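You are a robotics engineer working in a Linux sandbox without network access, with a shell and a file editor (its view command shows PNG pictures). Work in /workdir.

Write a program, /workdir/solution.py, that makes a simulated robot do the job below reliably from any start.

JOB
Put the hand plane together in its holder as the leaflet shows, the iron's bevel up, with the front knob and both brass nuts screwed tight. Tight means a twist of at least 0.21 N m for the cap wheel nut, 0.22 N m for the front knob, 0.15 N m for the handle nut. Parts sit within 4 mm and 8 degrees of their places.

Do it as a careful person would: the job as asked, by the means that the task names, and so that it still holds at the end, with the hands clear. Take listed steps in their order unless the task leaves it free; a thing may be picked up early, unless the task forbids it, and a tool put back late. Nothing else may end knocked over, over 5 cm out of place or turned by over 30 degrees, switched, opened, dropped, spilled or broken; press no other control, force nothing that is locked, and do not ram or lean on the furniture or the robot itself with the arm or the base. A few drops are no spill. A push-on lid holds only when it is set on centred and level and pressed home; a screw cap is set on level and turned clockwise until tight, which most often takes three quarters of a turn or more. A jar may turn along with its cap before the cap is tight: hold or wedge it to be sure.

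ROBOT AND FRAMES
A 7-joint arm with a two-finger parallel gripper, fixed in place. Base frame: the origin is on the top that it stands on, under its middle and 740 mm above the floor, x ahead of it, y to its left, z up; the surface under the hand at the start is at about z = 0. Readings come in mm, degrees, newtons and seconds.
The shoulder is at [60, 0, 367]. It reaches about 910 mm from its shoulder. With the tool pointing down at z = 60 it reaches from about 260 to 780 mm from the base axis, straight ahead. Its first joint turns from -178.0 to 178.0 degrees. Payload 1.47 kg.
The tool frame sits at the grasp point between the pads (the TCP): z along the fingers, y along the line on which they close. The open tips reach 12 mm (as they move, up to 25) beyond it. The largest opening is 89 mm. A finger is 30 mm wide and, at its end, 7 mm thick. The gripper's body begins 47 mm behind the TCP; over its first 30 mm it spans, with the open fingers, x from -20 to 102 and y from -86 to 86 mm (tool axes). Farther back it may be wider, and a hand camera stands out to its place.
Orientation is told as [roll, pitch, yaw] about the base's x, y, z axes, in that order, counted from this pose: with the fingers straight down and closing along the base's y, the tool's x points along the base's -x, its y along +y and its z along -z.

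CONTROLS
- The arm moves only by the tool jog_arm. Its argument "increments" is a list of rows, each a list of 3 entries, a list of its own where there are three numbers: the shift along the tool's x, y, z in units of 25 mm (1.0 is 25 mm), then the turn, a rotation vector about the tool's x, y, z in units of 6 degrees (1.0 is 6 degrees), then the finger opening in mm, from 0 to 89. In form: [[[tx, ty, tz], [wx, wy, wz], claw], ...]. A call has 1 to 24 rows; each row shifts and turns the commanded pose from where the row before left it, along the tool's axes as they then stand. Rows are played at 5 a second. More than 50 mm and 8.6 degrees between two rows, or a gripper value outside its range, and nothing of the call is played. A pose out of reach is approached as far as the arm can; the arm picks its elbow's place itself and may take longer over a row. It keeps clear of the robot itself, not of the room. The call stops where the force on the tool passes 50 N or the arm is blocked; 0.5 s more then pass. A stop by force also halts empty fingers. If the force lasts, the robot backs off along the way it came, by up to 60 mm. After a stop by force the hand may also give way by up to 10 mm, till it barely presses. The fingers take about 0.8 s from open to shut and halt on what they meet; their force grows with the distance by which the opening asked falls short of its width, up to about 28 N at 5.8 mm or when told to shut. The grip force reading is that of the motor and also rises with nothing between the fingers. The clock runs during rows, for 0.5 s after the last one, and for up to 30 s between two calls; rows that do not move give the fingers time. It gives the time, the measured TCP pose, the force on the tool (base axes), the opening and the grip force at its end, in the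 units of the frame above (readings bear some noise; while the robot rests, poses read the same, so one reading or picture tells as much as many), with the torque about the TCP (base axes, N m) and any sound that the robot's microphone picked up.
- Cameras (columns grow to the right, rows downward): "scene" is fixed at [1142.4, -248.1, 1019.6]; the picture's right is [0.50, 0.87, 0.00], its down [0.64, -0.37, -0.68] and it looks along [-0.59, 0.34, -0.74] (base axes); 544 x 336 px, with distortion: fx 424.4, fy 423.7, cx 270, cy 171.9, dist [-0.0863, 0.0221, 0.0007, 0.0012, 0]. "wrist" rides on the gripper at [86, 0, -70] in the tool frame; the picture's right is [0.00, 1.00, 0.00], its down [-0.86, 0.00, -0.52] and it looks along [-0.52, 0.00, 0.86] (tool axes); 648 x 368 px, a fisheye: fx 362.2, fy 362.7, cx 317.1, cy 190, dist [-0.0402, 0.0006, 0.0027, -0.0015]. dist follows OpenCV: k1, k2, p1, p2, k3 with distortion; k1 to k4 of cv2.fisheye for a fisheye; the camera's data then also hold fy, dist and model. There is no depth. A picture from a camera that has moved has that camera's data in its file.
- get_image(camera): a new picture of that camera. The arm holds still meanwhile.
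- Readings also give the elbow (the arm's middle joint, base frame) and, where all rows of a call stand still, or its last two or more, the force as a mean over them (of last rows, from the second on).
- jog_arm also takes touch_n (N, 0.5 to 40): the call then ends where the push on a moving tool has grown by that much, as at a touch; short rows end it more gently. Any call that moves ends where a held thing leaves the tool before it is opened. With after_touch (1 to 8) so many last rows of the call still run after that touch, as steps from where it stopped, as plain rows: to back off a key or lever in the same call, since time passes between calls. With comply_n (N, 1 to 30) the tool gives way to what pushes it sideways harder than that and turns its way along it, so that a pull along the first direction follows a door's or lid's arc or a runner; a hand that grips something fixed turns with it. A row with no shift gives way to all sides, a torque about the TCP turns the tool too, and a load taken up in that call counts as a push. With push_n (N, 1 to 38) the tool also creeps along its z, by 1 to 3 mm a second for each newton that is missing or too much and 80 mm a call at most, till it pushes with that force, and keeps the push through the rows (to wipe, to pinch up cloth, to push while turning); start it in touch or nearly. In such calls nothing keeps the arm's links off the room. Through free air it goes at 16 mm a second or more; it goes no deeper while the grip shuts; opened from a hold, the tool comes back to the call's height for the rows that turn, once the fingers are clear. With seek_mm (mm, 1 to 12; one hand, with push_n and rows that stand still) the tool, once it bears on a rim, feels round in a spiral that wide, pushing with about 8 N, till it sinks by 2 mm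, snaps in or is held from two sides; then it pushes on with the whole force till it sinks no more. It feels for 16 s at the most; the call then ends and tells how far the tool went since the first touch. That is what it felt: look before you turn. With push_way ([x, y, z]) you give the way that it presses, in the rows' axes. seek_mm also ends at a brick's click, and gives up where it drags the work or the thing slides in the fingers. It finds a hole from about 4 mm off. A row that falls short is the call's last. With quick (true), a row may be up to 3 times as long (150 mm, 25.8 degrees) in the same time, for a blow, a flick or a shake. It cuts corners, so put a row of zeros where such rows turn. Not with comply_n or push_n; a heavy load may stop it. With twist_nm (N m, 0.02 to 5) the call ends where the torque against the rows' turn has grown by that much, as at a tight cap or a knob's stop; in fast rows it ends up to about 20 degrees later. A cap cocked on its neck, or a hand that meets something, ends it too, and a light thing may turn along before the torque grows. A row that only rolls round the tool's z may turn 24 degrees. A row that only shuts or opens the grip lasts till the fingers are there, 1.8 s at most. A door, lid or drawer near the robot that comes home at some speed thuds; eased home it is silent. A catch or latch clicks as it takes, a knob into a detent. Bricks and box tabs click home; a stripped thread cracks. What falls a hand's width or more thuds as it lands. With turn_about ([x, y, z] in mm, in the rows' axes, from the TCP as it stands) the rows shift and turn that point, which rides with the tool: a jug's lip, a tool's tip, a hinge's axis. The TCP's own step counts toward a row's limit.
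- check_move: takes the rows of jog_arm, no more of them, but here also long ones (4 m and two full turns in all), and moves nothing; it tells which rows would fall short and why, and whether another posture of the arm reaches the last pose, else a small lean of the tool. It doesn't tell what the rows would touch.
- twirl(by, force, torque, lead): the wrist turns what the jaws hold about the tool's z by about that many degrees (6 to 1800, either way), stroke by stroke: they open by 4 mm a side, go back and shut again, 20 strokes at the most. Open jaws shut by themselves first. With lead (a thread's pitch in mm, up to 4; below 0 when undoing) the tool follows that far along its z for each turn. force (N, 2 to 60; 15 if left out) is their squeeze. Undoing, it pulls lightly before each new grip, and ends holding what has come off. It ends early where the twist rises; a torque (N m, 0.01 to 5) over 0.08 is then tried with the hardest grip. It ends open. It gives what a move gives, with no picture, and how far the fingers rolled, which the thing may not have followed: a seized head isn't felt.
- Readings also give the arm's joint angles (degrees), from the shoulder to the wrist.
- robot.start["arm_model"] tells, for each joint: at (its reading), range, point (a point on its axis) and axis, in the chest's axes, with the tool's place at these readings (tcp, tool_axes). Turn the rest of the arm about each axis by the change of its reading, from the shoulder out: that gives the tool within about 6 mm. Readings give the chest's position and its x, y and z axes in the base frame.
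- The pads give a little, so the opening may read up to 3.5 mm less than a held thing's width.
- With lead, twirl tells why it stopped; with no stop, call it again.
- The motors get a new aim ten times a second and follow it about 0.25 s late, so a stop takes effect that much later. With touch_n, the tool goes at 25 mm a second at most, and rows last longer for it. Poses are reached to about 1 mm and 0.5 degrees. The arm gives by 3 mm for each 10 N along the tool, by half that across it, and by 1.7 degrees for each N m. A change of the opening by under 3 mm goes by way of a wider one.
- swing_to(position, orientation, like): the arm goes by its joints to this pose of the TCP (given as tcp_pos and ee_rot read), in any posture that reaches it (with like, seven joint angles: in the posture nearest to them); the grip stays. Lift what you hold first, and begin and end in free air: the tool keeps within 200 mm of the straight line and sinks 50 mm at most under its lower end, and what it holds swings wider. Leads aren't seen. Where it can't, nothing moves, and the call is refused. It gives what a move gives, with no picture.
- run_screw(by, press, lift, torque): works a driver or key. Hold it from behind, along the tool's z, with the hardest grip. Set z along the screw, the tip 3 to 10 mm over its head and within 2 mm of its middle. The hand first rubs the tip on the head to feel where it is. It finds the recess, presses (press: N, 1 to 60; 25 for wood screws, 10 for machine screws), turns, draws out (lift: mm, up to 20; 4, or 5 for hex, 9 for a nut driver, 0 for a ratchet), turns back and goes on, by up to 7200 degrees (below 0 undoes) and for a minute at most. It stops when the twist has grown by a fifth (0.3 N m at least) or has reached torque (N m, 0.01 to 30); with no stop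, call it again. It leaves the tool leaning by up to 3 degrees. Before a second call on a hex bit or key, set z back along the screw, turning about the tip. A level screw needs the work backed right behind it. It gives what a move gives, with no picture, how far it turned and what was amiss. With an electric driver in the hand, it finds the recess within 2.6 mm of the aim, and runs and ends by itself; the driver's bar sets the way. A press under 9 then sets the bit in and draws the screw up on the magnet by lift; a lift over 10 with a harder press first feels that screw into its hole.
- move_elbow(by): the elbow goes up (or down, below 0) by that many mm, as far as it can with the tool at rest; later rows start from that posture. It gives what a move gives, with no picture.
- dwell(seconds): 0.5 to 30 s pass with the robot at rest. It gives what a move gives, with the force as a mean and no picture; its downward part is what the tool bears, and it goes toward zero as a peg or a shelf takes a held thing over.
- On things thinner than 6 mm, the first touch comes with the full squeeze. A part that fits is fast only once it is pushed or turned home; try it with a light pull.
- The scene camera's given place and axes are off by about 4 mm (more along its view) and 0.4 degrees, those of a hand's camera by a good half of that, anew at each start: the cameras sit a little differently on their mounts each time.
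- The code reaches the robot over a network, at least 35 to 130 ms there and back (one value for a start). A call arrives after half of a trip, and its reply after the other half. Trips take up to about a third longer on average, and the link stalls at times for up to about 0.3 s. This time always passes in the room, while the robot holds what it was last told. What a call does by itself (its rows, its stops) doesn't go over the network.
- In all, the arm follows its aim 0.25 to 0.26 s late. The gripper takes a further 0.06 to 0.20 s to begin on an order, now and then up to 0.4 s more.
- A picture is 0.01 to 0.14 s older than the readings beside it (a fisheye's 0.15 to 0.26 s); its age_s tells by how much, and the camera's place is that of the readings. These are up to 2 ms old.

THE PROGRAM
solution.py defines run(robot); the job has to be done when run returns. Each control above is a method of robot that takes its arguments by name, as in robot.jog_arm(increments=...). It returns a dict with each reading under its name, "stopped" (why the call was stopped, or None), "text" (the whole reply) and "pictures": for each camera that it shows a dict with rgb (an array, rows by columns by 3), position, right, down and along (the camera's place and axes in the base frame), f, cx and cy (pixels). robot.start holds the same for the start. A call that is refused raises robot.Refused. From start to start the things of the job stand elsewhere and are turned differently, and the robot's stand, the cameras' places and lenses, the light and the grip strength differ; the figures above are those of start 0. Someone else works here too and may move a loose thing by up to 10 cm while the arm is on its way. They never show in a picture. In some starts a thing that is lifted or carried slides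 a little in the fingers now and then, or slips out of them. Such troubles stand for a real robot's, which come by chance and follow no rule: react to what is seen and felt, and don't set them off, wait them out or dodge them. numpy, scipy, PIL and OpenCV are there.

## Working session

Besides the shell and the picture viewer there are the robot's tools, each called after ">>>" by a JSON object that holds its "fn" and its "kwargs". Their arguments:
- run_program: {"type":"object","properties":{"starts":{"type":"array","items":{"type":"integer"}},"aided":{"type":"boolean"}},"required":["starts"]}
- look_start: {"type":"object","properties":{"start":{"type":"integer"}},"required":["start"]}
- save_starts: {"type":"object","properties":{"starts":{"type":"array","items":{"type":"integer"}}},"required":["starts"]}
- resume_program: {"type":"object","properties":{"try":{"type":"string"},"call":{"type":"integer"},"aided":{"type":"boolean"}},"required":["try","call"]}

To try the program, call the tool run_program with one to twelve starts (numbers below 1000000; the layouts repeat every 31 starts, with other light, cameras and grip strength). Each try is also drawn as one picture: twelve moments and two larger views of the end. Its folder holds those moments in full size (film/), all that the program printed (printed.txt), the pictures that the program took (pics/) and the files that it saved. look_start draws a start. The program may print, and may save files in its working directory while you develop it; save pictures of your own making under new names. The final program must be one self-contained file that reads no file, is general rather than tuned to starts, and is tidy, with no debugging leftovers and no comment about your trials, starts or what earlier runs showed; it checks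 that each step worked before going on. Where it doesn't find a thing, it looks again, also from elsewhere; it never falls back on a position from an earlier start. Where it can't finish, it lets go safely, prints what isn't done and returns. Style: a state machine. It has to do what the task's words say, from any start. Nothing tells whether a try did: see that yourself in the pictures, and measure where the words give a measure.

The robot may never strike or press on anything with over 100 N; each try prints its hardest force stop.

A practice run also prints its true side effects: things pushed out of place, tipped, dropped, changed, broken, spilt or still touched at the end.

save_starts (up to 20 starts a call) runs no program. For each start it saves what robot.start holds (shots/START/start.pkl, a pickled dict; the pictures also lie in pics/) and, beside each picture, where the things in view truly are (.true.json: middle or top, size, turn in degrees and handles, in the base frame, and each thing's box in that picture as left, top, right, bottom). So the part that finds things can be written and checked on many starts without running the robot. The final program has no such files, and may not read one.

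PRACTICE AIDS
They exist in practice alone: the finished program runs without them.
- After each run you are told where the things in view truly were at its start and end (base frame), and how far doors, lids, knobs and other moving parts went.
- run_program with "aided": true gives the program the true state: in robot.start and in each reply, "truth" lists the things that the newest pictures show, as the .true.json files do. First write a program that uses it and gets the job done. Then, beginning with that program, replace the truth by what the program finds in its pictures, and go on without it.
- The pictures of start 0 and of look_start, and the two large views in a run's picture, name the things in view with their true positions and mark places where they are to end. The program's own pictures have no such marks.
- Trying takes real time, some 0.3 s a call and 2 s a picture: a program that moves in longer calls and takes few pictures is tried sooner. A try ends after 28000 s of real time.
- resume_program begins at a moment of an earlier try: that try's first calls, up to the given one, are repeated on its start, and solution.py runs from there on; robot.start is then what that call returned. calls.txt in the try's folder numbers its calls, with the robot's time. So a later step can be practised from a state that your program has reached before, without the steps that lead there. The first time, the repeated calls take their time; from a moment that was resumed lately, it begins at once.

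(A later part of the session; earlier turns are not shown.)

```bash
cd /workdir; grep -v "hypothesis\|^   stock\|truth-held" runs/044_start106/log.txt | cut -c1-200 | sed -n 1,140p
```

```text
[0 t=0 v0] find_holder depth adjuster
   holder 0.89 leaflet 0.90 [  1.11 104.34   0.     0.     0.     4.  ]
[3 t=1 v1] survey depth adjuster
[9 t=11 v4] calibrate depth adjuster
   calibrated 6 3 36 [ 0.99  1.25  2.66 -0.21 -0.01 -0.33] [494.97   0.03] -44.98
   studs 0.83 0.01
[32 t=60 v13] size_up depth adjuster
      truth depth adjuster [242.0, 89.0, 10.0] 17.0 0 [0.0, 21.0]
[37 t=76 v15] approach depth adjuster
   grasp False w 18 lean 10.00 cost 0.83 stood True
   located [241.54  88.77] 17.64 0.83
[40 t=84 v16] pick depth adjuster
   located [240.81  88.71] 17.27 0.81
   gripped 18.10 27.60 [-0.5, 0.2, 0.7] [ 0.19  0.14 -0.08 -0.22  0.   -0.13]
      truth depth adjuster [242.0, 89.0, 10.0] 17.0 1 [0.0, 21.0]
   lifted 18.10 [-0.1, 0.1, -0.8]
[50 t=98 v18] put_down depth adjuster
   hold 0.00 0.00 match 1.01 width 18.10 gap 33.00
    #54 stopped stopped in row 5: the force on the tool changed by
   put down [-0.56 -0.75 -0.    0.1   0.1   0.02] tilt 0.14 low -0.01
[57 t=110 v19] size_up depth adjuster
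      truth depth adjuster [382.0, -324.0, 10.0] 17.0 0 [0.0, 21.0]
[63 t=122 v21] approach depth adjuster
   grasp True w 18 lean 14.00 cost 0.00 stood True
   located [ 381.8  -324.34] 17.09 0.79
[67 t=133 v22] pick depth adjuster
   located [ 381.64 -324.51] 17.09 0.67
   gripped 18.10 27.60 [0.5, 0.2, 0.1] [-0.51 -0.21 -0.17 -0.05 -0.1  -0.2 ]
      truth depth adjuster [382.0, -325.0, 10.0] 17.0 0 [0.0, 21.0]
   lifted 18.10 [0.1, 0.6, -0.2]
[78 t=148 v24] carry depth adjuster
   DROPPED at 9 of 42 [ 427.5 -254.3  105. ] plane [ 132.07 -227.59  105.  ]
depth adjuster: the arm was stopped on its way (test drop)
[81 t=154 v24] recover depth adjuster
[83 t=157 v24] search depth adjuster
      truth depth adjuster [433.0, -335.0, 8.0] 85.0 90 [-2.0, 19.0]
   examine [ 432.32 -328.88   10.  ]
   exam 0
   found 0.75 25 26 27 knocked
[94 t=183 v28] resume depth adjuster
[94 t=183 v28] approach depth adjuster
   grasp False w 66.20 lean 20.23 cost 9.77 stood False
[96 t=197 v28] pick depth adjuster
   located [ 423.26 -334.78] 85.57 0.49
   gripped 67.20 27.70 [0.1, -0.7, 0.0] [-0.14  0.12 -0.15  0.09  0.08  0.18]
   lifted 67.20 [-0.1, 0.3, -0.1]
[103 t=207 v30] put_down depth adjuster
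   hold 0.00 0.00 match 1.03 width 67.20 gap 39.31
    #107 stopped stopped in row 5: the force on the tool changed by
   put down [-0.89 -0.24  0.89  0.24 -0.05 -0.2 ] tilt 0.09 low 8.19
[111 t=222 v31] search depth adjuster
      truth depth adjuster [403.0, -348.0, 10.0] 118.0 0 [0.0, 21.0]
   examine [ 399.27 -342.42   10.  ]
   exam 1
   found 0.81 32 33 34 knocked
[123 t=255 v35] resume depth adjuster
[123 t=255 v35] approach depth adjuster
   grasp True w 18 lean 14.00 cost 0.00 stood True
[125 t=261 v35] pick depth adjuster
   located [ 402.75 -348.62] 117.46 0.68
   gripped 18.00 28.00 [0.2, -0.5, 0.2] [-0.08 -0.58 -0.59 -0.44  0.2   0.25]
      truth depth adjuster [403.0, -348.0, 10.0] 117.0 0 [0.0, 21.0]
   lifted 18.00 [0.0, 0.4, -0.7]
[138 t=277 v37] carry depth adjuster
[140 t=285 v37] insert depth adjuster
   hold 0.00 0.00 match 1.04 width 18.00 gap 29.22
   rim 15.50 [ 0.58 -0.04 12.32] [-0.8, -0.2, -0.6]
   hold 0.00 0.00 match 0.89 width 18.00 gap 12.32
   rim 12 [0.36 0.17 7.92] [0.2, 0.7, -0.5]
   hold 0.50 -0.05 match 0.94 width 18.00 gap 8.39
   end [ 0.33 -0.43  0.09] [-0.2, -0.2, -0.1]
   hold 0.50 -0.05 match 0.76 width 18.00 gap 0.09
[152 t=298 v41] release depth adjuster
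[154 t=302 v41] inspect depth adjuster
      truth depth adjuster [516.0, -21.0, 22.0] -45.0 0 [12.0, 33.0]
   seated [0.68 0.06 0.54 0.04 0.18 0.15] 0.62 3
[163 t=319 v44] size_up plane iron
[163 t=319 v44] search plane iron
      truth plane iron [180.0, -12.0, 16.0] -48.0 0 [14.0, 19.0]
   examine [188.42 -14.91  10.  ]
   exam 2
   found 0.82 45 46 47 knocked
   bevel {-1: [np.float32(-0.01640153)], 1: []}
[174 t=339 v48] resume plane iron
[174 t=339 v48] approach plane iron
   grasp False w 51 lean 40.00 cost 25.63 stood False
[176 t=345 v48] pick plane iron
   located [178.8 -10.3] 131.87 0.76
   gripped 50.60 27.90 [1.2, 1.1, 0.4] [ 0.2  -0.01 -0.15  0.2   0.1   0.14]
      truth plane iron [180.0, -12.0, 16.0] -49.0 0 [14.0, 19.0]
   lifted 50.60 [-0.3, 0.5, -2.9]
[186 t=360 v50] put_down plane iron
   hold 2.75 -3.00 match 1.55 width 50.60 gap 80.63
    #190 stopped stopped in row 5: the force on the tool changed by
   put down [-1.66 -0.48 -0.61  0.09  0.1  -0.25] tilt 66.45 low -1.39
[194 t=376 v51] search plane iron
      truth plane iron [391.0, -309.0, 3.0] 71.0 180 [0.0, 5.0]
   examine [ 388.08 -309.92   10.  ]
   exam 3
   found 0.91 52 53 54 knocked
   bevel {-1: [np.float32(0.062871814), np.float32(0.03711492)], 1: [np.float32(-0.00023365021), np.float32(-0.0016583204)]}
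[205 t=404 v55] resume plane iron
[205 t=404 v55] approach plane iron
   grasp False w 51 lean 0.85 cost 35.74 stood False
[207 t=410 v55] pick plane iron
   located [ 391.09 -308.25] 71.09 0.91
   gripped 50.90 27.60 [-0.7, 0.8, -0.4] [0.42 0.37 0.27 0.05 0.1  0.19]
   lifted 50.90 [0.5, 0.1, -0.8]
[219 t=426 v57] put_down plane iron
   hold 0.00 0.00 match 0.97 width 50.90 gap 31.43
    #223 stopped stopped in row 6: the force on the tool changed by
   put down [-0.73 -1.57 -0.34  0.22 -0.1   0.1 ] tilt 110.12 low -0.66
[226 t=437 v58] search plane iron
      truth plane iron [391.0, -386.0, 3.0] 70.0 180 [0.0, 5.0]
   examine [ 389.01 -383.8    10.  ]
   exam 4
   found 0.94 59 60 61 knocked
   bevel {-1: [np.float32(0.011700153), np.float32(0.09340596)], 1: [np.float32(0.006884992), np.float32(-0.0025604963)]}
[237 t=465 v62] resume plane iron
[237 t=465 v62] approach plane iron
   grasp False w 52 lean 2.31 cost -3.58 stood False
[239 t=477 v62] pick plane iron
   located [ 390.25 -385.94] 70.18 0.89
   gripped 50.90 27.60 [-0.3, -1.3, 3.7] [-0.26 -0.4  -0.52  0.23 -0.   -0.05]
      truth plane iron [390.0, -386.0, 3.0] 68.0 180 [0.0, 5.0]
   lifted 50.90 [-0.1, 1.2, -2.3]
[246 t=487 v64] put_down plane iron
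   hold 0.00 0.00 match 0.95 width 50.90 gap 29.97
    #250 stopped stopped in row 5: the force on the tool changed by
   put down [-0.73 -1.06  0.63 -0.19 -0.3   0.03] tilt 112.65 low -0.93
[253 t=499 v65] search plane iron
      truth plane iron [371.0, -401.0, 3.0] 67.0 180 [0.0, 5.0]
   examine [ 369.41 -398.5    10.  ]
   exam 5
   found 0.91 66 67 68 knocked
   bevel {-1: [np.float32(-0.039358854), np.float32(-0.025847912)], 1: [np.float32(-0.0072438717), np.float32(-0.03691721)]}
[264 t=526 v69] resume plane iron
[264 t=526 v69] approach plane iron
   grasp False w 51 lean 1.33 cost 35.84 stood False
[266 t=536 v69] pick plane iron
```

```bash
cd /workdir; grep -v "truth-held" runs/044_start106/log.txt | cut -c1-260 | grep -n "stock\|hypothesis" | head -20; grep -v "hypothesis\|^   stock\|truth-held" runs/044_start106/log.txt | cut -c1-200 | sed -n 140,400p | grep "grasp\|put down\|bevel\|truth plane" | head -60; cat dev/m3_vision.py | sed -n 1,330p
```

```text
4:   stock plane iron 0.98 plane iron 0.98- front knob 0.97 front knob 0.95- front knob 0.95- plane handle 0.95 lever cap 0.94 cap wheel nut 0.91 plane handle 0.91- lever cap 0.90- depth adjuster 0.89 cap wheel nut 0.89- handle nut 0.89 lever cap 0.86-
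10:   stock cap wheel nut 0.95 lever cap 0.94 depth adjuster 0.79 plane iron 0.79 depth adjuster 0.71- plane iron 0.67- depth adjuster 0.51-
13:   stock cap wheel nut 0.95 depth adjuster 0.83 mouth lever 0.68- handle nut 0.54-
26:   stock front knob 0.97 front knob 0.97- depth adjuster 0.87 depth adjuster 0.77- handle nut 0.68- depth adjuster 0.51- depth adjuster 0.50-
29:   stock mouth lever 0.90 handle nut 0.83 depth adjuster 0.83 mouth lever 0.60- mouth lever 0.50-
43:   stock front knob 0.90 plane handle 0.83 front knob 0.70- front knob 0.67- plane handle 0.65-
45:      hypothesis tilt 120 yaw 87 low -2.5 share 0.40 iou 0.75 [ 433.68 -334.03    7.72]
46:      hypothesis tilt 14 yaw 83 low -1.1 share 0.46 iou 0.76 [ 431.31 -334.9    10.5 ]
47:      hypothesis tilt 22 yaw 83 low -1.4 share 0.47 iou 0.76 [ 430.46 -334.47   10.56]
48:      hypothesis tilt 56 yaw 83 low -1.2 share 0.44 iou 0.75 [ 429.92 -334.53    9.77]
49:      hypothesis tilt 158 yaw 86 low -2.1 share 0.46 iou 0.79 [ 433.02 -336.21    8.44]
50:      hypothesis tilt 59 yaw 87 low -0.9 share 0.50 iou 0.79 [ 434.01 -336.07   10.26]
51:      hypothesis tilt 2 yaw 87 low 0.6 share 0.42 iou 0.74 [ 432.85 -336.26   11.01]
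52:      hypothesis tilt 3 yaw -102 low -1.6 share 0.38 iou 0.52 [ 431.34 -336.03    9.61]
53:      hypothesis tilt 4 yaw 85 low -3.2 share 0.49 iou 0.78 [ 432.2  -336.      9.32]
54:      hypothesis tilt 3 yaw -98 low -0.7 share 0.41 iou 0.53 [ 433.39 -330.55   10.23]
55:      hypothesis tilt 44 yaw 86 low -2.4 share 0.40 iou 0.79 [ 433.59 -336.13   10.18]
56:      hypothesis tilt 86 yaw 85 low -0.5 share 0.65 iou 0.84 [ 433.56 -335.92    8.39]
57:      hypothesis tilt 58 yaw 74 low -5.5 share 0.23 iou 0.57 [ 432.45 -336.      9.52]
58:      hypothesis tilt 60 yaw 101 low -2.2 share 0.23 iou 0.43 [ 434.86 -335.32   10.31]
   put down [ 0.73  0.71  0.52  0.12 -0.3   0.14] tilt 110.23 low 0.43
      truth plane iron [372.0, -364.0, 3.0] 73.0 180 [0.0, 5.0]
   bevel {-1: [np.float32(0.021371484), np.float32(-0.0144866705)], 1: [np.float32(0.017029464), np.float32(0.02138865)]}
   grasp False w 51 lean 10.01 cost 34.53 stood False
   put down [ 0.18 -0.05  0.36  0.14 -0.1   0.06] tilt 100.12 low -0.02
      truth plane iron [353.0, -432.0, 3.0] 73.0 180 [0.0, 5.0]
   bevel {-1: [np.float32(0.04261744), np.float32(0.01194644)], 1: [np.float32(-0.028173804), np.float32(-0.0023485422)]}
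   grasp False w 51 lean 10.00 cost 34.47 stood False
   put down [ 0.09 -0.53  0.22  0.38  0.1   0.01] tilt 99.57 low -0.03
      truth plane iron [354.0, -432.0, 3.0] 74.0 180 [0.0, 5.0]
   bevel {-1: [np.float32(0.03162986), np.float32(0.009384334)], 1: [np.float32(0.03051138), np.float32(0.021668315)]}
   grasp False w 51 lean 0.93 cost 35.90 stood False
      truth plane iron [353.0, -431.0, 3.0] 73.0 180 [0.0, 5.0]
   put down [ 0.25  0.94 -0.04  0.22  0.    0.1 ] tilt 109.95 low 0.17
      truth plane iron [374.0, -362.0, 3.0] 74.0 180 [0.0, 5.0]
   bevel {-1: [np.float32(0.02988857), np.float32(0.0560835)], 1: [np.float32(-0.018789291), np.float32(0.01663369)]}
   grasp False w 51 lean 10.00 cost 33.73 stood False
   put down [-0.48 -0.12 -0.3   0.14  0.2   0.06] tilt 99.81 low -0.34
      truth plane iron [371.0, -414.0, 3.0] 73.0 180 [0.0, 5.0]
   bevel {-1: [np.float32(0.033738792), np.float32(0.036519468)], 1: [np.float32(-0.035204887), np.float32(0.052556157)]}
   grasp False w 51 lean 10.00 cost 34.48 stood False
   put down [-0.63  0.24 -0.39 -0.11 -0.3  -0.03] tilt 100.35 low -0.55
      truth plane iron [354.0, -429.0, 3.0] 73.0 180 [0.0, 5.0]
   bevel {-1: [np.float32(0.06345439), np.float32(-0.067552805)], 1: [np.float32(-0.07711148), np.float32(0.027953088)]}
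   grasp False w 51 lean 0.23 cost 35.44 stood False
   put down [-0.22  0.63 -0.99 -0.29 -0.1   0.07] tilt 110.02 low 0.11
      truth plane iron [385.0, -365.0, 3.0] 43.0 180 [0.0, 5.0]
   bevel {-1: [np.float32(0.010246992), np.float32(0.0036233068)], 1: [np.float32(-0.03490007), np.float32(0.047153533)]}
   grasp False w 52 lean 1.05 cost -3.74 stood False
      truth plane iron [385.0, -366.0, 3.0] 45.0 180 [0.0, 5.0]
   put down [-1.12 -1.01  1.51 -0.06  0.1   0.2 ] tilt 109.52 low -1.63
      truth plane iron [356.0, -394.0, 3.0] 44.0 180 [0.0, 5.0]
   bevel {-1: [np.float32(0.013935268), np.float32(-0.0009750128)], 1: [np.float32(0.020672739), np.float32(0.021112382)]}
   grasp False w 51 lean 0.62 cost 35.69 stood False
      truth plane iron [356.0, -395.0, 3.0] 44.0 180 [0.0, 5.0]
   put down [-0.32 -1.29  0.19 -0.06 -0.3   0.21] tilt 110.33 low -0.47
      truth plane iron [339.0, -411.0, 3.0] 44.0 180 [0.0, 5.0]
   bevel {-1: [np.float32(0.0067739487), np.float32(0.08658278)], 1: [np.float32(-0.00091564655), np.float32(0.018267393)]}
   grasp False w 53 lean 1.09 cost -3.66 stood False
      truth plane iron [339.0, -411.0, 3.0] 47.0 180 [0.0, 5.0]
   put down [-0.9  -0.6   1.42  0.    0.1  -0.  ] tilt 109.18 low -1.32
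      truth plane iron [338.0, -412.0, 3.0] 46.0 180 [0.0, 5.0]
   bevel {-1: [np.float32(-0.03691852), np.float32(0.04682982)], 1: [np.float32(-0.060753345), np.float32(0.030307233)]}
   grasp False w 52 lean 3.41 cost -2.92 stood False
      truth plane iron [338.0, -412.0, 3.0] 44.0 180 [0.0, 5.0]
   put down [-1.37 -0.01  0.31  0.38 -0.   -0.03] tilt 113.42 low -1.35
      truth plane iron [342.0, -407.0, 3.0] 44.0 180 [0.0, 5.0]
   bevel {-1: [np.float32(0.04324901), np.float32(-0.026445508)], 1: [np.float32(-0.019890547), np.float32(-0.012486577)]}
   grasp False w 51 lean 1.52 cost 35.91 stood False
   put down [ 0.12 -1.12  0.08 -0.04 -0.1   0.34] tilt 110.04 low -0.06
      truth plane iron [340.0, -409.0, 3.0] 42.0 180 [0.0, 5.0]
   bevel {-1: [np.float32(0.09001881), np.float32(0.07401842)], 1: [np.float32(-0.041912556), np.float32(0.036106527)]}
   grasp False w 51 lean 1.43 cost 35.87 stood False
      truth plane iron [340.0, -410.0, 3.0] 42.0 180 [0.0, 5.0]
   put down [ 0.18 -0.9   0.57  0.33  0.    0.14] tilt 109.64 low -0.13
      truth plane iron [337.0, -410.0, 3.0] 41.0 180 [0.0, 5.0]
   bevel {-1: [np.float32(0.09912366), np.float32(0.033612967)], 1: [np.float32(0.038630903), np.float32(0.024326324)]}
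   grasp False w 51 lean 6.19 cost -2.78 stood False
      truth plane iron [337.0, -410.0, 3.0] 40.0 180 [0.0, 5.0]
   put down [-0.62  0.52  0.7   0.07  0.   -0.06] tilt 103.98 low -0.84
# ---------------------------------------------------------------- seeing

NOMINAL_MOUNT = np.array([[0, -0.8558, -0.5173, 85.7], [1, 0, 0, 0], [0, -0.5173, 0.8558, -70.3], [0, 0, 0, 1]])


class View:
    """One picture with its camera. Tints are log colour ratios relative to the bench mat."""

    def __init__(self, picture, tool=None, mount=None, opening=None):
        self.lens, self.tool, self.opening, self.before = picture, tool, opening, None
        self.rgb = picture["rgb"].astype(np.float32)
        self.size = np.array(self.rgb.shape[1::-1])
        if tool is None:
            self.pose = frame(picture["position"])
            self.pose[:3, :3] = np.array([picture["right"], picture["down"], picture["along"]]).T
        else:
            self.pose = tool @ mount
        log = np.log(cv2.GaussianBlur(self.rgb, (0, 0), 0.7) + 8)
        tint = np.dstack([log[..., 0] - log[..., 1], log[..., 2] - log[..., 1], log[..., 1]])
        teal = (tint[..., 0] < -0.12) & (tint[..., 1] > tint[..., 0]) & (tint[..., 2] > 3.7)
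        self.tint = tint - (np.median(tint[teal], axis=0) if teal.sum() > 500 else np.float32([-0.4, 0, 4.8]))
        self.solid = np.clip(np.maximum(self.tint[..., 0] / 0.36, -self.tint[..., 1] / 0.5), 0, 1)

    def patches(self):
        """For each material, the pixels that clearly show it. Small pale patches may be glare and do not count."""
        red, blue, out = self.tint[..., 0], self.tint[..., 1], {}
        kinds = np.select([red + blue > 0.68, red > 0.55, blue < -0.23, blue < -0.065], range(4), 4)
        for kind, colour in enumerate((RED, ROSEWOOD, BRASS, PINE, STEEL)):
            shown = cv2.morphologyEx(not_mat(self) & (kinds == kind), cv2.MORPH_OPEN, np.ones((5, 5), np.uint8))
            least = 1300 if colour in (PINE, STEEL) else 200
            out[colour] = sum((mask for mask, _, area, _ in blobs(self, shown) if area > least), 0 * shown)
        return out

    def project(self, points, pose=None):
        local = apply(inv(self.pose if pose is None else pose), points)
        k, z = self.lens["dist"], local[..., 2]
        if self.lens["model"] == "fisheye":
            radius = np.maximum(norm(local[..., :2]), 1e-9)
            angle = np.minimum(np.arctan2(radius, z), 1.45)
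            flat = local[..., :2] * (angle * np.polyval([*k[3::-1], 1], angle ** 2) / radius)[..., None]
        else:
            flat = local[..., :2] / np.maximum(z, 1.0)[..., None]
            flat = flat * np.polyval([k[1], k[0], 1], np.minimum(norm(flat), 1.2) ** 2)[..., None]
        return flat * (self.lens["f"], self.lens["fy"]) + (self.lens["cx"], self.lens["cy"])

    def onto(self, pixels, z):
        """Where the rays through these pixels meet the level z."""
        flat = (np.asarray(pixels, float) - (self.lens["cx"], self.lens["cy"])) / (self.lens["f"], self.lens["fy"])
        seen, k = np.maximum(norm(flat), 1e-9), self.lens["dist"]
        fisheye = self.lens["model"] == "fisheye"
        true = seen
        for _ in range(6):
            true = seen / np.polyval([*k[3::-1], 1] if fisheye else [k[1], k[0], 1], true ** 2)
        flat = flat * ((np.tan(true) if fisheye else true) / seen)[..., None]
        rays = np.concatenate([flat, np.ones_like(flat[..., :1])], -1) @ self.pose[:3, :3].T
        return self.pose[:3, 3] + rays * ((z - self.pose[2, 3]) / np.minimum(rays[..., 2], -1e-3))[..., None]

    def scale(self, point):
        """Millimetres per pixel at a point."""
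        return norm(point - self.pose[:3, 3]) / self.lens["f"]

    def inside(self, pixels, margin=2):
        return np.all((pixels > margin) & (pixels < self.size - 1 - margin), axis=-1)

    def hull(self, points):
        """The indices of the points that make up a convex piece's outline, or None if it is behind."""
        local = apply(inv(self.pose), points)
        if local[:, 2].max() < 5:
            return None
        flat = local[:, :2] / np.maximum(local[:, 2:], 5)
        return cv2.convexHull((flat * 400).astype(np.float32), returnPoints=False).ravel()

    def mask(self, pieces, pose=np.eye(4), grow=0):
        """The pixels that convex pieces cover."""
        out = np.zeros(self.rgb.shape[:2], np.uint8)
        for piece in pieces:
            points = apply(pose, piece)
            order = self.hull(points)
            if order is not None:
                rim = np.linspace(points[order], points[np.roll(order, -1)], 1 if len(order) > 10 else 12,
                                  endpoint=False, axis=1).reshape(-1, 3)
                cv2.fillPoly(out, [np.round(self.project(rim) * 8).astype(np.int32)], 1, shift=3)
        return cv2.dilate(out, np.ones((2 * grow + 1,) * 2, np.uint8)) if grow else out

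    def fingers(self):
        if self.tool is None:
            return np.zeros(self.rgb.shape[:2], np.uint8)
        tip, side = tip_reach(self.opening), self.opening / 2
        finger = [block((-15, side, tip - 20), (15, side + 7, tip)),
                  block((-16, side, tip - 70), (16, side + 15, tip - 14))]
        return self.mask(finger + [piece * (1, -1, 1) for piece in finger], self.tool, grow=2)


def sample(image, pixels):
    flat = np.asarray(pixels, np.float32).reshape(-1, pixels.shape[-2], 2)
    out = cv2.remap(image, flat[..., 0], flat[..., 1], cv2.INTER_LINEAR, borderMode=cv2.BORDER_REPLICATE)
    return out.reshape(pixels.shape[:-1] + image.shape[2:])


def match_plan(views, z, patches, around, reach, yaws, cell=4.0):
    """The level pose near `around` at which rectangles show what they should, and its score."""
    steps = np.arange(-reach - 250, reach + 251, cell)
    grid = np.dstack([*np.meshgrid(steps + around[0], steps + around[1]), np.full((len(steps),) * 2, z)])
    sums, count = {"mat": 0.0, "solid": 0.0, "dark": 0.0, "wood": 0.0}, 1e-3
    for view in views:
        pixels = view.project(grid)
        seen = view.inside(pixels) & (sample(view.fingers(), pixels) == 0)
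        solid, tint = sample(view.solid, pixels), sample(view.tint, pixels)
        for name, value in (("mat", solid < 0.5), ("solid", solid >= 0.5), ("dark", tint[..., 2] < -0.55),
                            ("wood", (tint[..., 0] > 0.27) & (tint[..., 2] > -0.55))):
            sums[name] = sums[name] + value * seen
        count = count + seen
    half = int(250 / cell)
    local = np.dstack(np.meshgrid(*[np.arange(-half, half + 1) * cell] * 2))
    best = (-1.0, None)
    for yaw in yaws:
        turned, total = local @ frame(yaw=yaw)[:2, :2], 0.0
        for name, rectangles in patches:
            kernel = np.any([np.all((turned >= low) & (turned <= high), -1) for low, high in rectangles], 0)
            total = total + cv2.matchTemplate(np.float32(sums[name] / count), np.float32(kernel / kernel.sum()),
                                              cv2.TM_CCORR) / len(patches)
        row, column = np.unravel_index(total.argmax(), total.shape)
        if total[row, column] > best[0]:
            best = (total[row, column], frame((*grid[row + half, column + half, :2], 0), yaw))
    return best[1], best[0]


HOLDER_PLAN = [("dark", [((-138, -20), (138, 20))]),
               ("wood", [((-160, 36), (160, 52)), ((-160, -52), (160, -36))]),
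               ("wood", [((149, -50), (163, 50)), ((-163, -50), (-149, 50))]),
               ("mat", [((-170, 60), (170, 70)), ((-170, -70), (170, -60))]),
               ("mat", [((172, -55), (184, 55)), ((-184, -55), (-172, 55))])]
LEAFLET_PLAN = [("solid", [((-208, 2), (208, 14))]), ("mat", [((-208, -14), (208, -2))]),
                ("solid", [((-208, 2), (-185, 10)), ((185, 2), (208, 10))]),
                ("mat", [((-240, -6), (-214, 8)), ((214, -6), (240, 8))])]


def find_fixtures(views):
    """The rough poses of the holder and the leaflet, and how clearly both show, from 0 to 1."""
    holder, holder_score = match_plan(views, 12, HOLDER_PLAN, (450, 50), 420, range(0, 180, 3))
    holder = match_plan(views, 12, HOLDER_PLAN, holder[:2, 3], 24, heading(holder) + np.arange(-4, 4.1), 2.0)[0]
    if apply(inv(holder), (0, 0, 0))[1] > 0:
        holder = holder @ frame(yaw=180)
    leaflet, leaflet_score = match_plan(views, 0, LEAFLET_PLAN, apply(holder, (-30, 110, 0)), 160,
                                        heading(holder) + np.arange(-14, 15, 2))
    note("holder", holder_score, "leaflet", leaflet_score, untwist(inv(holder) @ leaflet))
    return holder, leaflet, min(holder_score, leaflet_score + 0.1)


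def outline(view, pieces, marks, pose, hidden, spacing=3.0):
    """Points on a thing's visible outline and marks: (in its frame, outward normals, on the outline?)."""
    points, ahead, outer = [], [], []
    for index, piece in enumerate(list(pieces) + list(marks)):
        world = apply(pose, piece)
        order = view.hull(world)
        if order is None:
            continue
        loop = piece[np.r_[order, order[0]]]
        pixels = view.project(apply(pose, loop))
        along = np.r_[0, np.cumsum(norm(np.diff(pixels, axis=0)))]
        at = np.arange(0.3, along[-1], spacing if index < len(pieces) else 1.5)
        here, there = (np.stack([np.interp(at + d, along, c, period=along[-1]) for c in loop.T], -1)
                       for d in (-0.2, 0.2))
        points.append((here + there) / 2)
        ahead.append(there)
        outer.append(np.full(len(at), index < len(pieces)))
    if not points:
        return np.zeros((0, 3)), np.zeros((0, 2)), np.zeros(0, bool)
    points, ahead, outer = np.vstack(points), np.vstack(ahead), np.concatenate(outer)
    pixels = view.project(apply(pose, points))
    tangent = view.project(apply(pose, ahead)) - pixels
    normals = tangent[:, ::-1] * (1, -1) / np.maximum(norm(tangent), 1e-9)[:, None]
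    keep = view.inside(pixels, 4) & (sample(hidden, pixels) == 0)
    keep &= ~outer | (sample(view.mask(pieces, pose).astype(np.float32), pixels + 2.0 * normals) < 0.3)
    if (~outer).any():
        eye = apply(inv(pose), view.pose[:3, 3]) - points[~outer]
        path = points[~outer][:, None] + (eye / norm(eye)[:, None])[:, None] * np.arange(2, 40, 1.5)[:, None]
        for piece in pieces:
            planes = ConvexHull(piece).equations
            keep[~outer] &= (path @ planes[:, :3].T + planes[:, 3]).max(-1).min(-1) > -0.3
    return points[keep], normals[keep], outer[keep]


def edge_profiles(view, pixels, normals, outer, reach, on_mat):
    """How much each step along each normal looks like the thing's edge."""
    steps = np.arange(-reach - 0.5, reach + 0.6, 0.5)
    line = pixels[:, None] + steps[:, None] * normals[:, None]
    sideways = normals[:, None, ::-1] * (1, -1)
    colour = sum(sample(view.rgb, line + d * sideways) for d in (-1, 0, 1)) / 3
    change = colour[:, 2:] - colour[:, :-2]
    strength = norm(change - 0.6 * change.mean(-1, keepdims=True)) / (colour[:, 1:-1].mean(-1).mean(-1)[:, None] + 30)
    if on_mat:
        drop = (sample(view.solid, line - 2 * normals[:, None]) - sample(view.solid, line + 2 * normals[:, None]))
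        strength[outer] *= np.clip(drop[outer, 1:-1] * 1.5, 0.05, 1)
    return steps[1:-1], strength


def fit_edges(views, pieces, marks, pose, spread, reaches=(6, 3, 2), on_mat=True, carried=False, hidden=None,
              prior=None):
    """Refines a pose on the edges in the views. Returns it with the share of edges that agree.

    `spread` is the expected error of the prior pose along and about its own axes. A carried
    thing's pose is in the tool's frame.
    """
    spread, prior = np.asarray(spread, float), pose if prior is None else prior
    free = spread > 0
    hidden = hidden or [view.fingers() for view in views]
    share = 0.0

    def posed(x):
        six = np.zeros(6)
        six[free] = x
        return prior @ twist(six)

    for reach in reaches:
        found = []
        for view, covered in zip(views, hidden):
            base = view.tool if carried else np.eye(4)
            points, normals, outer = outline(view, pieces, marks, base @ pose, covered)
            if len(points) < 8:
                continue
            pixels = view.project(apply(base @ pose, points))
            steps, strength = edge_profiles(view, pixels, normals, outer, reach, on_mat)
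            peak = (strength * np.exp(-0.5 * (steps / reach) ** 2)).argmax(1).clip(1, len(steps) - 2)
            a, b, c = (strength[np.arange(len(peak)), peak + d] for d in (-1, 0, 1))
            offset = steps[peak] + 0.25 * np.clip((c - a) / np.maximum(2 * b - a - c, 1e-6), -2, 2)
            weight = np.clip(b / 0.05, 0, 1) * (b >= 0.95 * np.maximum(a, c))
            found.append((view, base, points, normals, pixels + offset[:, None] * normals, outer, weight))
        if not found:
            return pose, 0.0

        def misfit(x):
            return np.concatenate([((v.project(apply(base @ posed(x), p)) - seen) * n).sum(1)
                                   for v, base, p, n, seen, _, _ in found])

        outer, weights = (np.concatenate([f[i] for f in found]) for i in (-2, -1))
        x = robust_fit(misfit, untwist(inv(prior) @ pose)[free], spread[free], weights / 2,
                       (reach / 2, reach / 3, reach / 4, reach / 4))
        pose = posed(x)
        agree = (np.abs(misfit(x)) < 1.0) & (weights > 0.4)
        share = float(np.mean([agree[kind].mean() for kind in (outer, ~outer) if kind.sum() >= 4]))
    return pose, share


def edge_strength(view, pixels, normals):
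    """From 0 to 1, how clearly an edge with each normal runs through each pixel."""
    log = np.log(cv2.GaussianBlur(view.rgb, (0, 0), 0.8) + 25)
    dx, dy = (sample(cv2.Sobel(log, cv2.CV_32F, *d, scale=1 / 8), pixels) for d in ((1, 0), (0, 1)))
    across, along = (norm(c - 0.6 * c.mean(-1, keepdims=True))
                     for c in (dx * normals[:, :1] + dy * normals[:, 1:], dy * normals[:, :1] - dx * normals[:, 1:]))
    clear = np.maximum(across - 0.7 * along, 0)
    return clear / (clear + 0.03)


class Hold:
    """A part in the hand. Its edges in a first picture tell later how far it has tipped and slid."""

    def __init__(self, view, part, pose):
        self.first = self.pose = pose
        self.tipped = self.slid = 0.0
        self.reluctance = (0.03 if part.round else 0.01, 0.04)
        self.pinch = frame((0, 0, tip_reach(view.opening) - 5))
        points, normals, outer = outline(view, part.pieces, part.marks, view.tool @ pose, view.fingers(), 2.0)
        steps = np.arange(-2, 2.01, 0.25)
        pixels = view.project(apply(view.tool @ pose, points))
        strength = edge_strength(view, pixels + steps[:, None, None] * normals, normals)
        offsets = steps[(strength * np.exp(-0.5 * (steps[:, None] / 4) ** 2)).argmax(0)]
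        keep = (strength.max(0) > 0.15) & (np.abs(offsets) < 2)
        self.points, self.normals, self.offsets = points[keep], normals[keep], (offsets[:, None] * normals)[keep]
        self.weights = (strength.max(0) * np.where(outer, 1, 1.5) * (np.abs(normals[:, 1]) + 0.1))[keep]
        self.clarity = self.scores(view, [(0, 0)])[0]

    def posed(self, tipped, slid):
        return frame((0, 0, slid)) @ self.pinch @ frame(pitch=tipped) @ inv(self.pinch) @ self.first

    def shifted(self, tipped, slid):
        return abs(self.tipped) > tipped or abs(self.slid) > slid

    def scores(self, view, motions):
        points = np.array([apply(view.tool @ self.posed(*motion), self.points) for motion in motions])
        strength = edge_strength(view, view.project(points) + self.offsets, self.normals)
        return strength @ self.weights / self.weights.sum()

    def follow(self, view):
        """Updates the pose from a new picture. Returns how well the edges match, about 1 at best."""
        best = last = np.array([self.tipped, self.slid])
        for tips, slides in ((np.arange(-24, 24.1, 1), np.arange(-4, 24.1, 0.5)),
                             (np.arange(-1, 1.1, 0.25), np.arange(-0.6, 0.61, 0.15))):
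            motions = best + np.array(list(itertools.product(tips, slides)))
            scores = self.scores(view, motions) / self.clarity
            chosen = np.argmax(scores - np.abs(motions - last) ** 0.5 @ self.reluctance)
            best = motions[chosen]
        self.tipped, self.slid = best
        self.pose = self.posed(*best)
        return scores[chosen]


ON_BENCH = (20, 20, 0, 0, 0, 30)


def covered(view, world):
    """The pixels that show the hand, the fixed things, or what lies beyond the bench."""
    out = view.fingers() | view.mask(STAND, grow=3) | view.mask(PLANE.pieces, world.plane, grow=4)
    if world.leaflet is not None:
        out |= view.mask(LEAFLET, world.leaflet, grow=5)
    for part in world.fitted:
        out |= view.mask(part.pieces, world.plane @ part.seat, grow=3)
    coarse = np.dstack(np.meshgrid(*[np.arange(2, n, 4) for n in view.size]))
    local = apply(inv(world.holder), view.onto(coarse, 0))
    x, y = local[..., 0], local[..., 1]
    off = (np.abs(x) > SIDE_WALLS - 20) | (y > BACK_WALL - 15) | (y < BENCH_FRONT + 15)
    return out | cv2.resize(off.astype(np.uint8), tuple(view.size), interpolation=cv2.INTER_NEAREST)


def blobs(view, shown):
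    """The patches of a mask that may be parts: (mask, middle pixel, area in square mm, tint)."""
    count, labels, stats, middles = cv2.connectedComponentsWithStats(shown)
    out = []
    for i in range(1, count):
        scale = view.scale(view.onto(middles[i], 10))
        area = stats[i, 4] * scale ** 2
        if stats[i, 4] >= 25 and 60 < area < 14000 and scale < 1.9:
            mask = labels == i
            out.append((mask, middles[i], area, view.tint[mask].mean(0)))
    return out


def not_mat(view):
    return cv2.morphologyEx(np.uint8(view.solid > 0.5), cv2.MORPH_CLOSE, np.ones((3, 3), np.uint8))
```

```bash
cd /workdir; sed -n 330,640p dev/m3_vision.py; grep -v "truth-held\|hypothesis" runs/044_start106/log.txt | cut -c1-260 | sed -n 1,16p
```

```text
    return cv2.morphologyEx(np.uint8(view.solid > 0.5), cv2.MORPH_CLOSE, np.ones((3, 3), np.uint8))


def off_colour(thing, tint):
    own = np.mean(thing.colours, 0)
    return norm((tint[:2] - own) / (0.6 + 0.6 * own[0], 1))


def foreign(view, thing):
    """The pixels that show something of another material than the thing's."""
    own = sum(view.patches[colour] for colour in thing.colours)
    return cv2.dilate(sum(view.patches.values()) - own, np.ones((5, 5), np.uint8)) & (1 - own)


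def overlap(view, part, pose, blob, hidden):
    """How well a part at a pose explains a blob, from 0 to 1."""
    model = view.mask(part.pieces, pose) > hidden
    return np.count_nonzero(model & blob) / np.count_nonzero(model | blob)


def cover(view, part, pose, blob, hidden):
    """Shifts and turns a standing part till it covers a blob best."""
    best = overlap(view, part, pose, blob, hidden)
    for step in (6, 3, 1.5):
        moves = [twist(way * step * np.eye(6)[i]) for i in (0, 1, 5)[:3 - part.round] for way in (1, -1)]
        for _ in range(5):
            score, moved = max(((overlap(view, part, pose @ move, blob, hidden), pose @ move) for move in moves),
                               key=lambda tried: tried[0])
            if score <= best:
                break
            best, pose = score, moved
    return pose


def sightings(view, world, things):
    """Each way in which a blob may be one of the things, standing: (score, thing, pose), the best first."""
    fixed, out = covered(view, world), []
    for thing in things:
        hidden, faces = fixed | foreign(view, thing), np.prod(thing.high - thing.low) / (thing.high - thing.low)
        for blob, middle, area, tint in blobs(view, not_mat(view) & (1 - hidden)):
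            off_tint = off_colour(thing, tint)
            if off_tint < 0.42 and 0.2 * faces.min() < area < 1.6 * faces.max():
                place = view.onto(middle, world.height_of(thing, view.onto(middle, 10)) + thing.cloud[:, 2].mean())
                out += [(score - 0.6 * max(off_tint - 0.15, 0), thing, pose)
                        for score, pose in stand_on(view, thing, place, blob, hidden)]
    return sorted(out, key=lambda s: -s[0])


def stand_on(view, thing, place, blob, hidden):
    """The scores and poses of a standing thing that is fitted to a blob, one for each way round."""
    tries = [frame(place, yaw) @ frame(-thing.cloud.mean(0)) for yaw in range(0, 360, 360 if thing.round else 15)]
    tries.sort(key=lambda pose: -overlap(view, thing, pose, blob, hidden))
    if overlap(view, thing, tries[0], blob, hidden) < 0.35:
        return
    others = [pose for pose in tries if abs(wrap(heading(pose) - heading(tries[0]))) > 100]
    for pose in tries[:1] + others[:1]:
        pose, share = fit_edges([view], thing.pieces, thing.marks, cover(view, thing, pose, blob, hidden),
                                bench_spread(thing), (4, 3, 2), hidden=[hidden])
        whole = view.mask(thing.pieces, pose)
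        visible = np.count_nonzero(whole > hidden) / max(np.count_nonzero(whole), 1)
        visible *= np.mean(view.inside(view.project(apply(pose, thing.cloud)), 0))
        yield (0.6 * overlap(view, thing, pose, blob, hidden) + 0.4 * share) * min(1.0, 0.3 + 0.8 * visible), pose


def bench_spread(part):
    return ON_BENCH[:5] + (0,) if part.round else ON_BENCH


def changed(view):
    """The pixels that look otherwise than in the earlier picture from the same place."""
    pixels = np.dstack(np.meshgrid(*map(np.arange, view.size)))
    then = sample(view.before.tint, view.before.project(view.onto(pixels, 20)))
    gaps = [norm((view.tint - np.roll(then, shift, (0, 1))) * (1, 1, 0.3))
            for shift in itertools.product((-1, 0, 1), repeat=2)]
    out = cv2.morphologyEx(np.uint8(np.min(gaps, 0) > 0.12), cv2.MORPH_OPEN, np.ones((3, 3), np.uint8))
    return cv2.morphologyEx(out, cv2.MORPH_CLOSE, np.ones((5, 5), np.uint8))


def unexplained(view, world, part):
    """The blobs of a part's colour that no known thing accounts for, and the pixels that tell nothing."""
    hidden = covered(view, world) | foreign(view, part)
    for other, pose in world.loose.items():
        on_top = sum(view.patches[colour] for colour in part.colours if colour not in other.colours)
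        hidden |= view.mask(other.pieces, pose, grow=3) & (1 - on_top)
    shown = not_mat(view) & (1 - hidden)
    if view.before is not None:
        compared = hidden & (1 - view.fingers()) & view.mask([block((-230, -120, 0), (230, 120, 60))], world.plane)
        shown, hidden = shown | compared & changed(view), hidden & (1 - compared)
    return [blob for blob in blobs(view, shown) if off_colour(part, blob[3]) < 0.5], hidden


def is_gone(views, part, pose):
    """Whether the mat shows where a part should be."""
    inner = [cv2.erode(view.mask(part.pieces, pose), np.ones((5, 5), np.uint8)) > 0 for view in views]
    return any(mask.sum() > 50 and view.solid[mask].mean() < 0.75 for view, mask in zip(views, inner))


def clues(views, world, part):
    """The spots at which a missing part may lie."""
    spots, seat = [], apply(world.plane @ part.seat, part.middle)
    for view in views:
        for _, middle, area, _ in unexplained(view, world, part)[0]:
            on_plane = PLANE.distance(world.plane, view.onto(middle[None], 25))[0] < 20
            if area > 1.5 * part.size:
                at_seat = norm(view.onto(middle, seat[2]) - seat) < 15
                spots.append(seat if at_seat else view.onto(middle, 25 if on_plane else 10))
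    return spots


class Silhouette:
    """What a view shows of a missing part round a spot: all the blobs there, or a `single` one."""

    def __init__(self, view, world, part, spot, single):
        found, self.hidden = unexplained(view, world, part)
        self.view, self.scale, self.shown = view, view.scale(spot), np.zeros_like(self.hidden, bool)
        for mask, middle, _, _ in sorted(found, key=lambda blob: norm(blob[1] - view.project(spot))):
            if single and self.shown.any():
                self.hidden |= mask
            elif norm(middle - view.project(spot)) * self.scale < 0.7 * part.size + 20:
                self.shown |= mask
        self.pixels = np.float32(np.argwhere(self.shown)[:, ::-1])
        ruled_out = np.pad((1 - (self.shown | self.hidden))[1:-1, 1:-1], 1)
        self.outside = cv2.distanceTransform(np.uint8(ruled_out), cv2.DIST_L2, 3)

    def misfit(self, clouds):
        """For each cloud of points, how far it juts out of the silhouette and falls short of it."""
        pixels = np.float32(self.view.project(clouds))
        out = np.minimum(sample(self.outside, pixels) * self.scale, 15).mean(1)
        if len(self.pixels):
            some = self.pixels[np.linspace(0, len(self.pixels) - 1, 40).astype(int)]
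            squares = ((pixels ** 2).sum(-1)[..., None] - 2 * pixels @ some.T).min(1) + (some ** 2).sum(1)
            out += np.minimum(np.sqrt(np.maximum(squares, 0)) * self.scale, 15).mean(1) * min(1, len(self.pixels) / 200)
        return out

    def overlap(self, part, pose):
        """The areas that the part at a pose and the silhouette share, and that they cover together."""
        model = self.view.mask(part.pieces, pose) > self.hidden
        return np.array([np.sum(model & self.shown), np.sum(model | self.shown)]) * self.scale ** 2


def find_pose(views, world, part, spot):
    """How well a part near a spot explains the views at best, from 0 to 1, and its pose then."""
    found = fit_pose(views, world, part, spot, False)
    return found if found[0] > 0.75 else max(found, fit_pose(views, world, part, spot, True), key=lambda f: f[0])


def fit_pose(views, world, part, spot, single):
    """Breeds poses that fill the silhouettes, and judges the best of them by their edges."""
    for _ in range(2):
        shapes = [Silhouette(view, world, part, spot, single) for view in views]
        seen = [shape for shape in shapes if len(shape.pixels)]
        if not seen:
            return 0.0, None
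        spot = spot + robust_fit(
            lambda x: np.concatenate([(s.view.project(spot + x) - s.pixels.mean(0)) * s.scale for s in seen]),
            np.zeros(3), np.array([40, 40, 15]), 0.3, (60, 30, 15))

    def clouds_at(turns, places):
        return (part.cloud - centre) @ turns.as_matrix().transpose(0, 2, 1) + places[:, None]

    def misfit(turns, places):
        clouds = clouds_at(turns, places)
        lowest = clouds[..., 2].min(1)
        return sum(shape.misfit(clouds) for shape in shapes) + np.maximum(-lowest, 0.3 * alone * lowest)

    centre, alone = part.cloud.mean(0), world.clearance(spot[None] * (1, 1, 0)) > part.size / 2 + 5
    chance, count, brood = np.random.default_rng(0), 50, 20
    turns = Rotation.concatenate([Rotation.from_rotvec(np.arange(0, 360, 10)[:, None] * Z, degrees=True),
                                  Rotation.from_quat(chance.normal(size=(1500, 4)))])
    places = np.tile(spot, (len(turns), 1))
    lowest = clouds_at(turns, places)[..., 2].min(1)
    places[:, 2] -= lowest if alone else np.minimum(lowest, 0)
    axes, best = turns.as_matrix()[:, :, 2 * part.round:], []
    for index in np.argsort(misfit(turns, places)):
        if len(best) < count and np.all(norm(axes[best] - axes[index]).max(-1, initial=0) > 0.15):
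            best.append(index)
    turns, places = turns[best], places[best]
    for spread in 0.75 ** np.arange(9):
        steps = chance.normal(size=(count * brood, 6)) * spread * (np.arange(count * brood) % brood > 0)[:, None]
        parents = np.arange(count * brood) // brood
        turns = Rotation.from_rotvec(12 * steps[:, 3:], degrees=True) * turns[parents]
        places = places[parents] + 5 * steps[:, :3]
        misfits = misfit(turns, places).reshape(count, brood)
        best = (np.arange(count) * brood + misfits.argmin(1))[np.argsort(misfits.min(1))]
        turns, places = turns[best], places[best]

    def judged(pose):
        pose, share = fit_edges(views, part.pieces, part.marks, pose, (3, 3, 3, 8, 8, 0 if part.round else 8),
                                (4, 3, 2, 2), on_mat=False)
        both, either = sum(shape.overlap(part, pose) for shape in shapes)
        points = apply(pose, part.skin[::4])
        afloat = max(min(points[:, 2].min(), world.clearance(points)) - 2, -points[:, 2].min() - 2, 0)
        note("   hypothesis tilt %.0f yaw %.0f low %.1f share %.2f iou %.2f" % (tilt_of(pose), heading(pose), apply(pose, part.corners)[:, 2].min(), share, both / either), apply(pose, part.middle))
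        return 0.5 * share + 0.5 * both / either - 0.02 * afloat + 0.02 * (tilt_of(pose) < 45), pose

    rough = []
    for turn, place in zip(turns.as_rotvec(degrees=True), places):
        pose = twist(np.r_[place, turn]) @ frame(-centre)
        if len(rough) < 6 and all(angle_between(part, pose, other) > 30 for other in rough):
            rough.append(pose)
    likely = [world.plane @ part.seat] + [frame(places[0]) @ frame(-centre)] * part.round
    likely += [pose for view in views[-2:] for _, _, pose in sightings(view, world, [part])]
    rough += [pose for pose in likely if norm((apply(pose, centre) - spot)[:2]) < 15][:4]
    found = max(map(judged, rough), key=lambda f: f[0])
    tips = [frame(centre) @ twist(np.r_[0, 0, 0, angle * axis]) @ frame(-centre)
            for axis in (X, Y) for angle in (-16, 16)]
    return max([found] + [judged(found[1] @ tip) for tip in tips], key=lambda f: f[0])


def by_its_bevel(views, pose):
    """The iron's pose, turned round or over as its bevel shows: facing up, that clips a corner on the far side."""
    upright = pose if tilt_of(pose) < 90 else pose @ IRON_REVERSED
    clipped = {-1: [], 1: []}
    for view in views:
        seen = fit_edges([view], IRON.pieces, IRON.marks, upright, (2, 2, 0, 0, 0, 2), (3, 2, 2))[0]
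        eye = apply(inv(seen), view.pose[:3, 3])
        for end in clipped if abs(eye[1]) > 0.28 * eye[2] > 0 else ():
            lines = [[(end * x, -25.5 * np.sign(eye[1]), z) for z in np.arange(0.5, 13, 0.5)] for x in (50.5, 44)]
            corner, flank = solid = sample(view.solid, view.project(apply(seen, np.array(lines))))
            if flank[:4].min() > 0.45 and solid[:, -6:].max() < 0.3:
                clipped[end].append(1 - corner[:13].sum() / flank[:13].sum())
    note("bevel", clipped)
    front, rear = (max(clipped[end], default=0) for end in (-1, 1))
    if rear > max(front, 0.25):
        return upright @ frame(yaw=180)
    return upright @ IRON_REVERSED if clipped[-1] and front < 0.2 else upright


def angle_between(part, pose, other):
    change = inv(pose) @ other
    return tilt_of(change) if part.round else norm(untwist(change)[3:])


def find_screw(view, point, reach):
    """The pixel of the holder's screw near a point, or None."""
    steps = np.arange(-reach - 7, reach + 7.01, 0.2)
    grid = point + np.dstack([*np.meshgrid(steps, steps), np.zeros((len(steps),) * 2)])
    pixels = view.project(grid)
    if not view.inside(pixels[::10, ::10], -8).all() or sample(view.fingers(), pixels).mean() > 0.02:
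        return None
    colour = sample(view.rgb, pixels) + 4
    grey = colour[..., 2] / colour[..., 0]
    head, patch = cv2.GaussianBlur(grey, (0, 0), 7), cv2.GaussianBlur(grey, (0, 0), 3)
    rim = np.max([np.roll(patch, np.round(d[:2]).astype(int), (0, 1)) for d in ring((0, 0, 0), 26, n=8)], 0)
    response = (head - rim)[35:-35, 35:-35]
    if response.max() < 0.06:
        return None
    row, column = np.unravel_index(response.argmax(), response.shape)
    centre = grid[row + 35, column + 35]
    warmth = colour[..., 0] - colour[..., 2] * np.median(1 / grey[norm(grid - centre) < 2.0])
    for _ in range(3):
        radius = norm(grid - centre)
        around = warmth[(radius > 4.6) & (radius < 6)]
        weight = np.clip(1.2 - 1.4 * warmth / max(np.median(around), 1), 0, 1) * (radius < 5)
        if weight.sum() < 1:
            return None
        centre = np.tensordot(weight, grid, 2) / weight.sum()
    clean = np.percentile(around, 5) > 0.6 * np.median(around) and 18 < weight.sum() * 0.04 < 48
    return view.project(centre) if clean else None


def calibrate(views, holder, mount, reach):
    """Fits the holder's place and the camera's seat on the hand to the screws in the views."""
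    seen = [(view, screw, find_screw(view, apply(holder, screw), reach)) for view in views for screw in SCREWS]
    seen = [s for s in seen if s[2] is not None]
    if len(seen) < 4:
        return holder, mount, 0

    def unpack(x):
        return holder @ frame((x[0], x[1], 0), x[2]), NOMINAL_MOUNT @ twist(x[3:])

    def misfit(x):
        place, seat = unpack(x)
        return np.concatenate([view.project(apply(place, screw), view.tool @ seat) - pixel
                               for view, screw, pixel in seen])

    x = robust_fit(misfit, np.r_[0, 0, 0, untwist(inv(NOMINAL_MOUNT) @ mount)],
                   np.array([20, 20, 10, 2, 2, 3, 0.25, 0.25, 0.25]), 3.0, (20, 10, 5, 3, 2, 1.5, 1, 1))
    found, mount = unpack(x)
    for view in views:
        view.pose = view.tool @ mount
    return found, mount, int(np.sum(norm(misfit(x).reshape(-1, 2)) < 1))


def stud_contrast(views, plane):
    """How much brighter the tops of the studs are than the body beside them."""
    found = []
    for view, (x, z) in itertools.product(views, [(FRONT_PIN, 25), (CAP_STUD, 49.5), (REAR_PIN, 28)]):
        top, beside = (view.project(apply(plane, ring((x, 0, z - 1), r, n=12))) for r in (1.2, 9))
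        if view.inside(beside).all() and not sample(view.fingers(), beside).any():
            found.append(np.median(sample(view.tint, top)[:, 2]) - np.median(sample(view.tint, beside)[:, 2]))
    return np.mean(found) if found else 0.0


[0 t=0 v0] find_holder depth adjuster
   holder 0.89 leaflet 0.90 [  1.11 104.34   0.     0.     0.     4.  ]
[3 t=1 v1] survey depth adjuster
   stock plane iron 0.98 plane iron 0.98- front knob 0.97 front knob 0.95- front knob 0.95- plane handle 0.95 lever cap 0.94 cap wheel nut 0.91 plane handle 0.91- lever cap 0.90- depth adjuster 0.89 cap wheel nut 0.89- handle nut 0.89 lever cap 0.86-
[9 t=11 v4] calibrate depth adjuster
   calibrated 6 3 36 [ 0.99  1.25  2.66 -0.21 -0.01 -0.33] [494.97   0.03] -44.98
   studs 0.83 0.01
[32 t=60 v13] size_up depth adjuster
      truth depth adjuster [242.0, 89.0, 10.0] 17.0 0 [0.0, 21.0]
   stock cap wheel nut 0.95 lever cap 0.94 depth adjuster 0.79 plane iron 0.79 depth adjuster 0.71- plane iron 0.67- depth adjuster 0.51-
[37 t=76 v15] approach depth adjuster
   grasp False w 18 lean 10.00 cost 0.83 stood True
   stock cap wheel nut 0.95 depth adjuster 0.83 mouth lever 0.68- handle nut 0.54-
   located [241.54  88.77] 17.64 0.83
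[40 t=84 v16] pick depth adjuster
   located [240.81  88.71] 17.27 0.81
```

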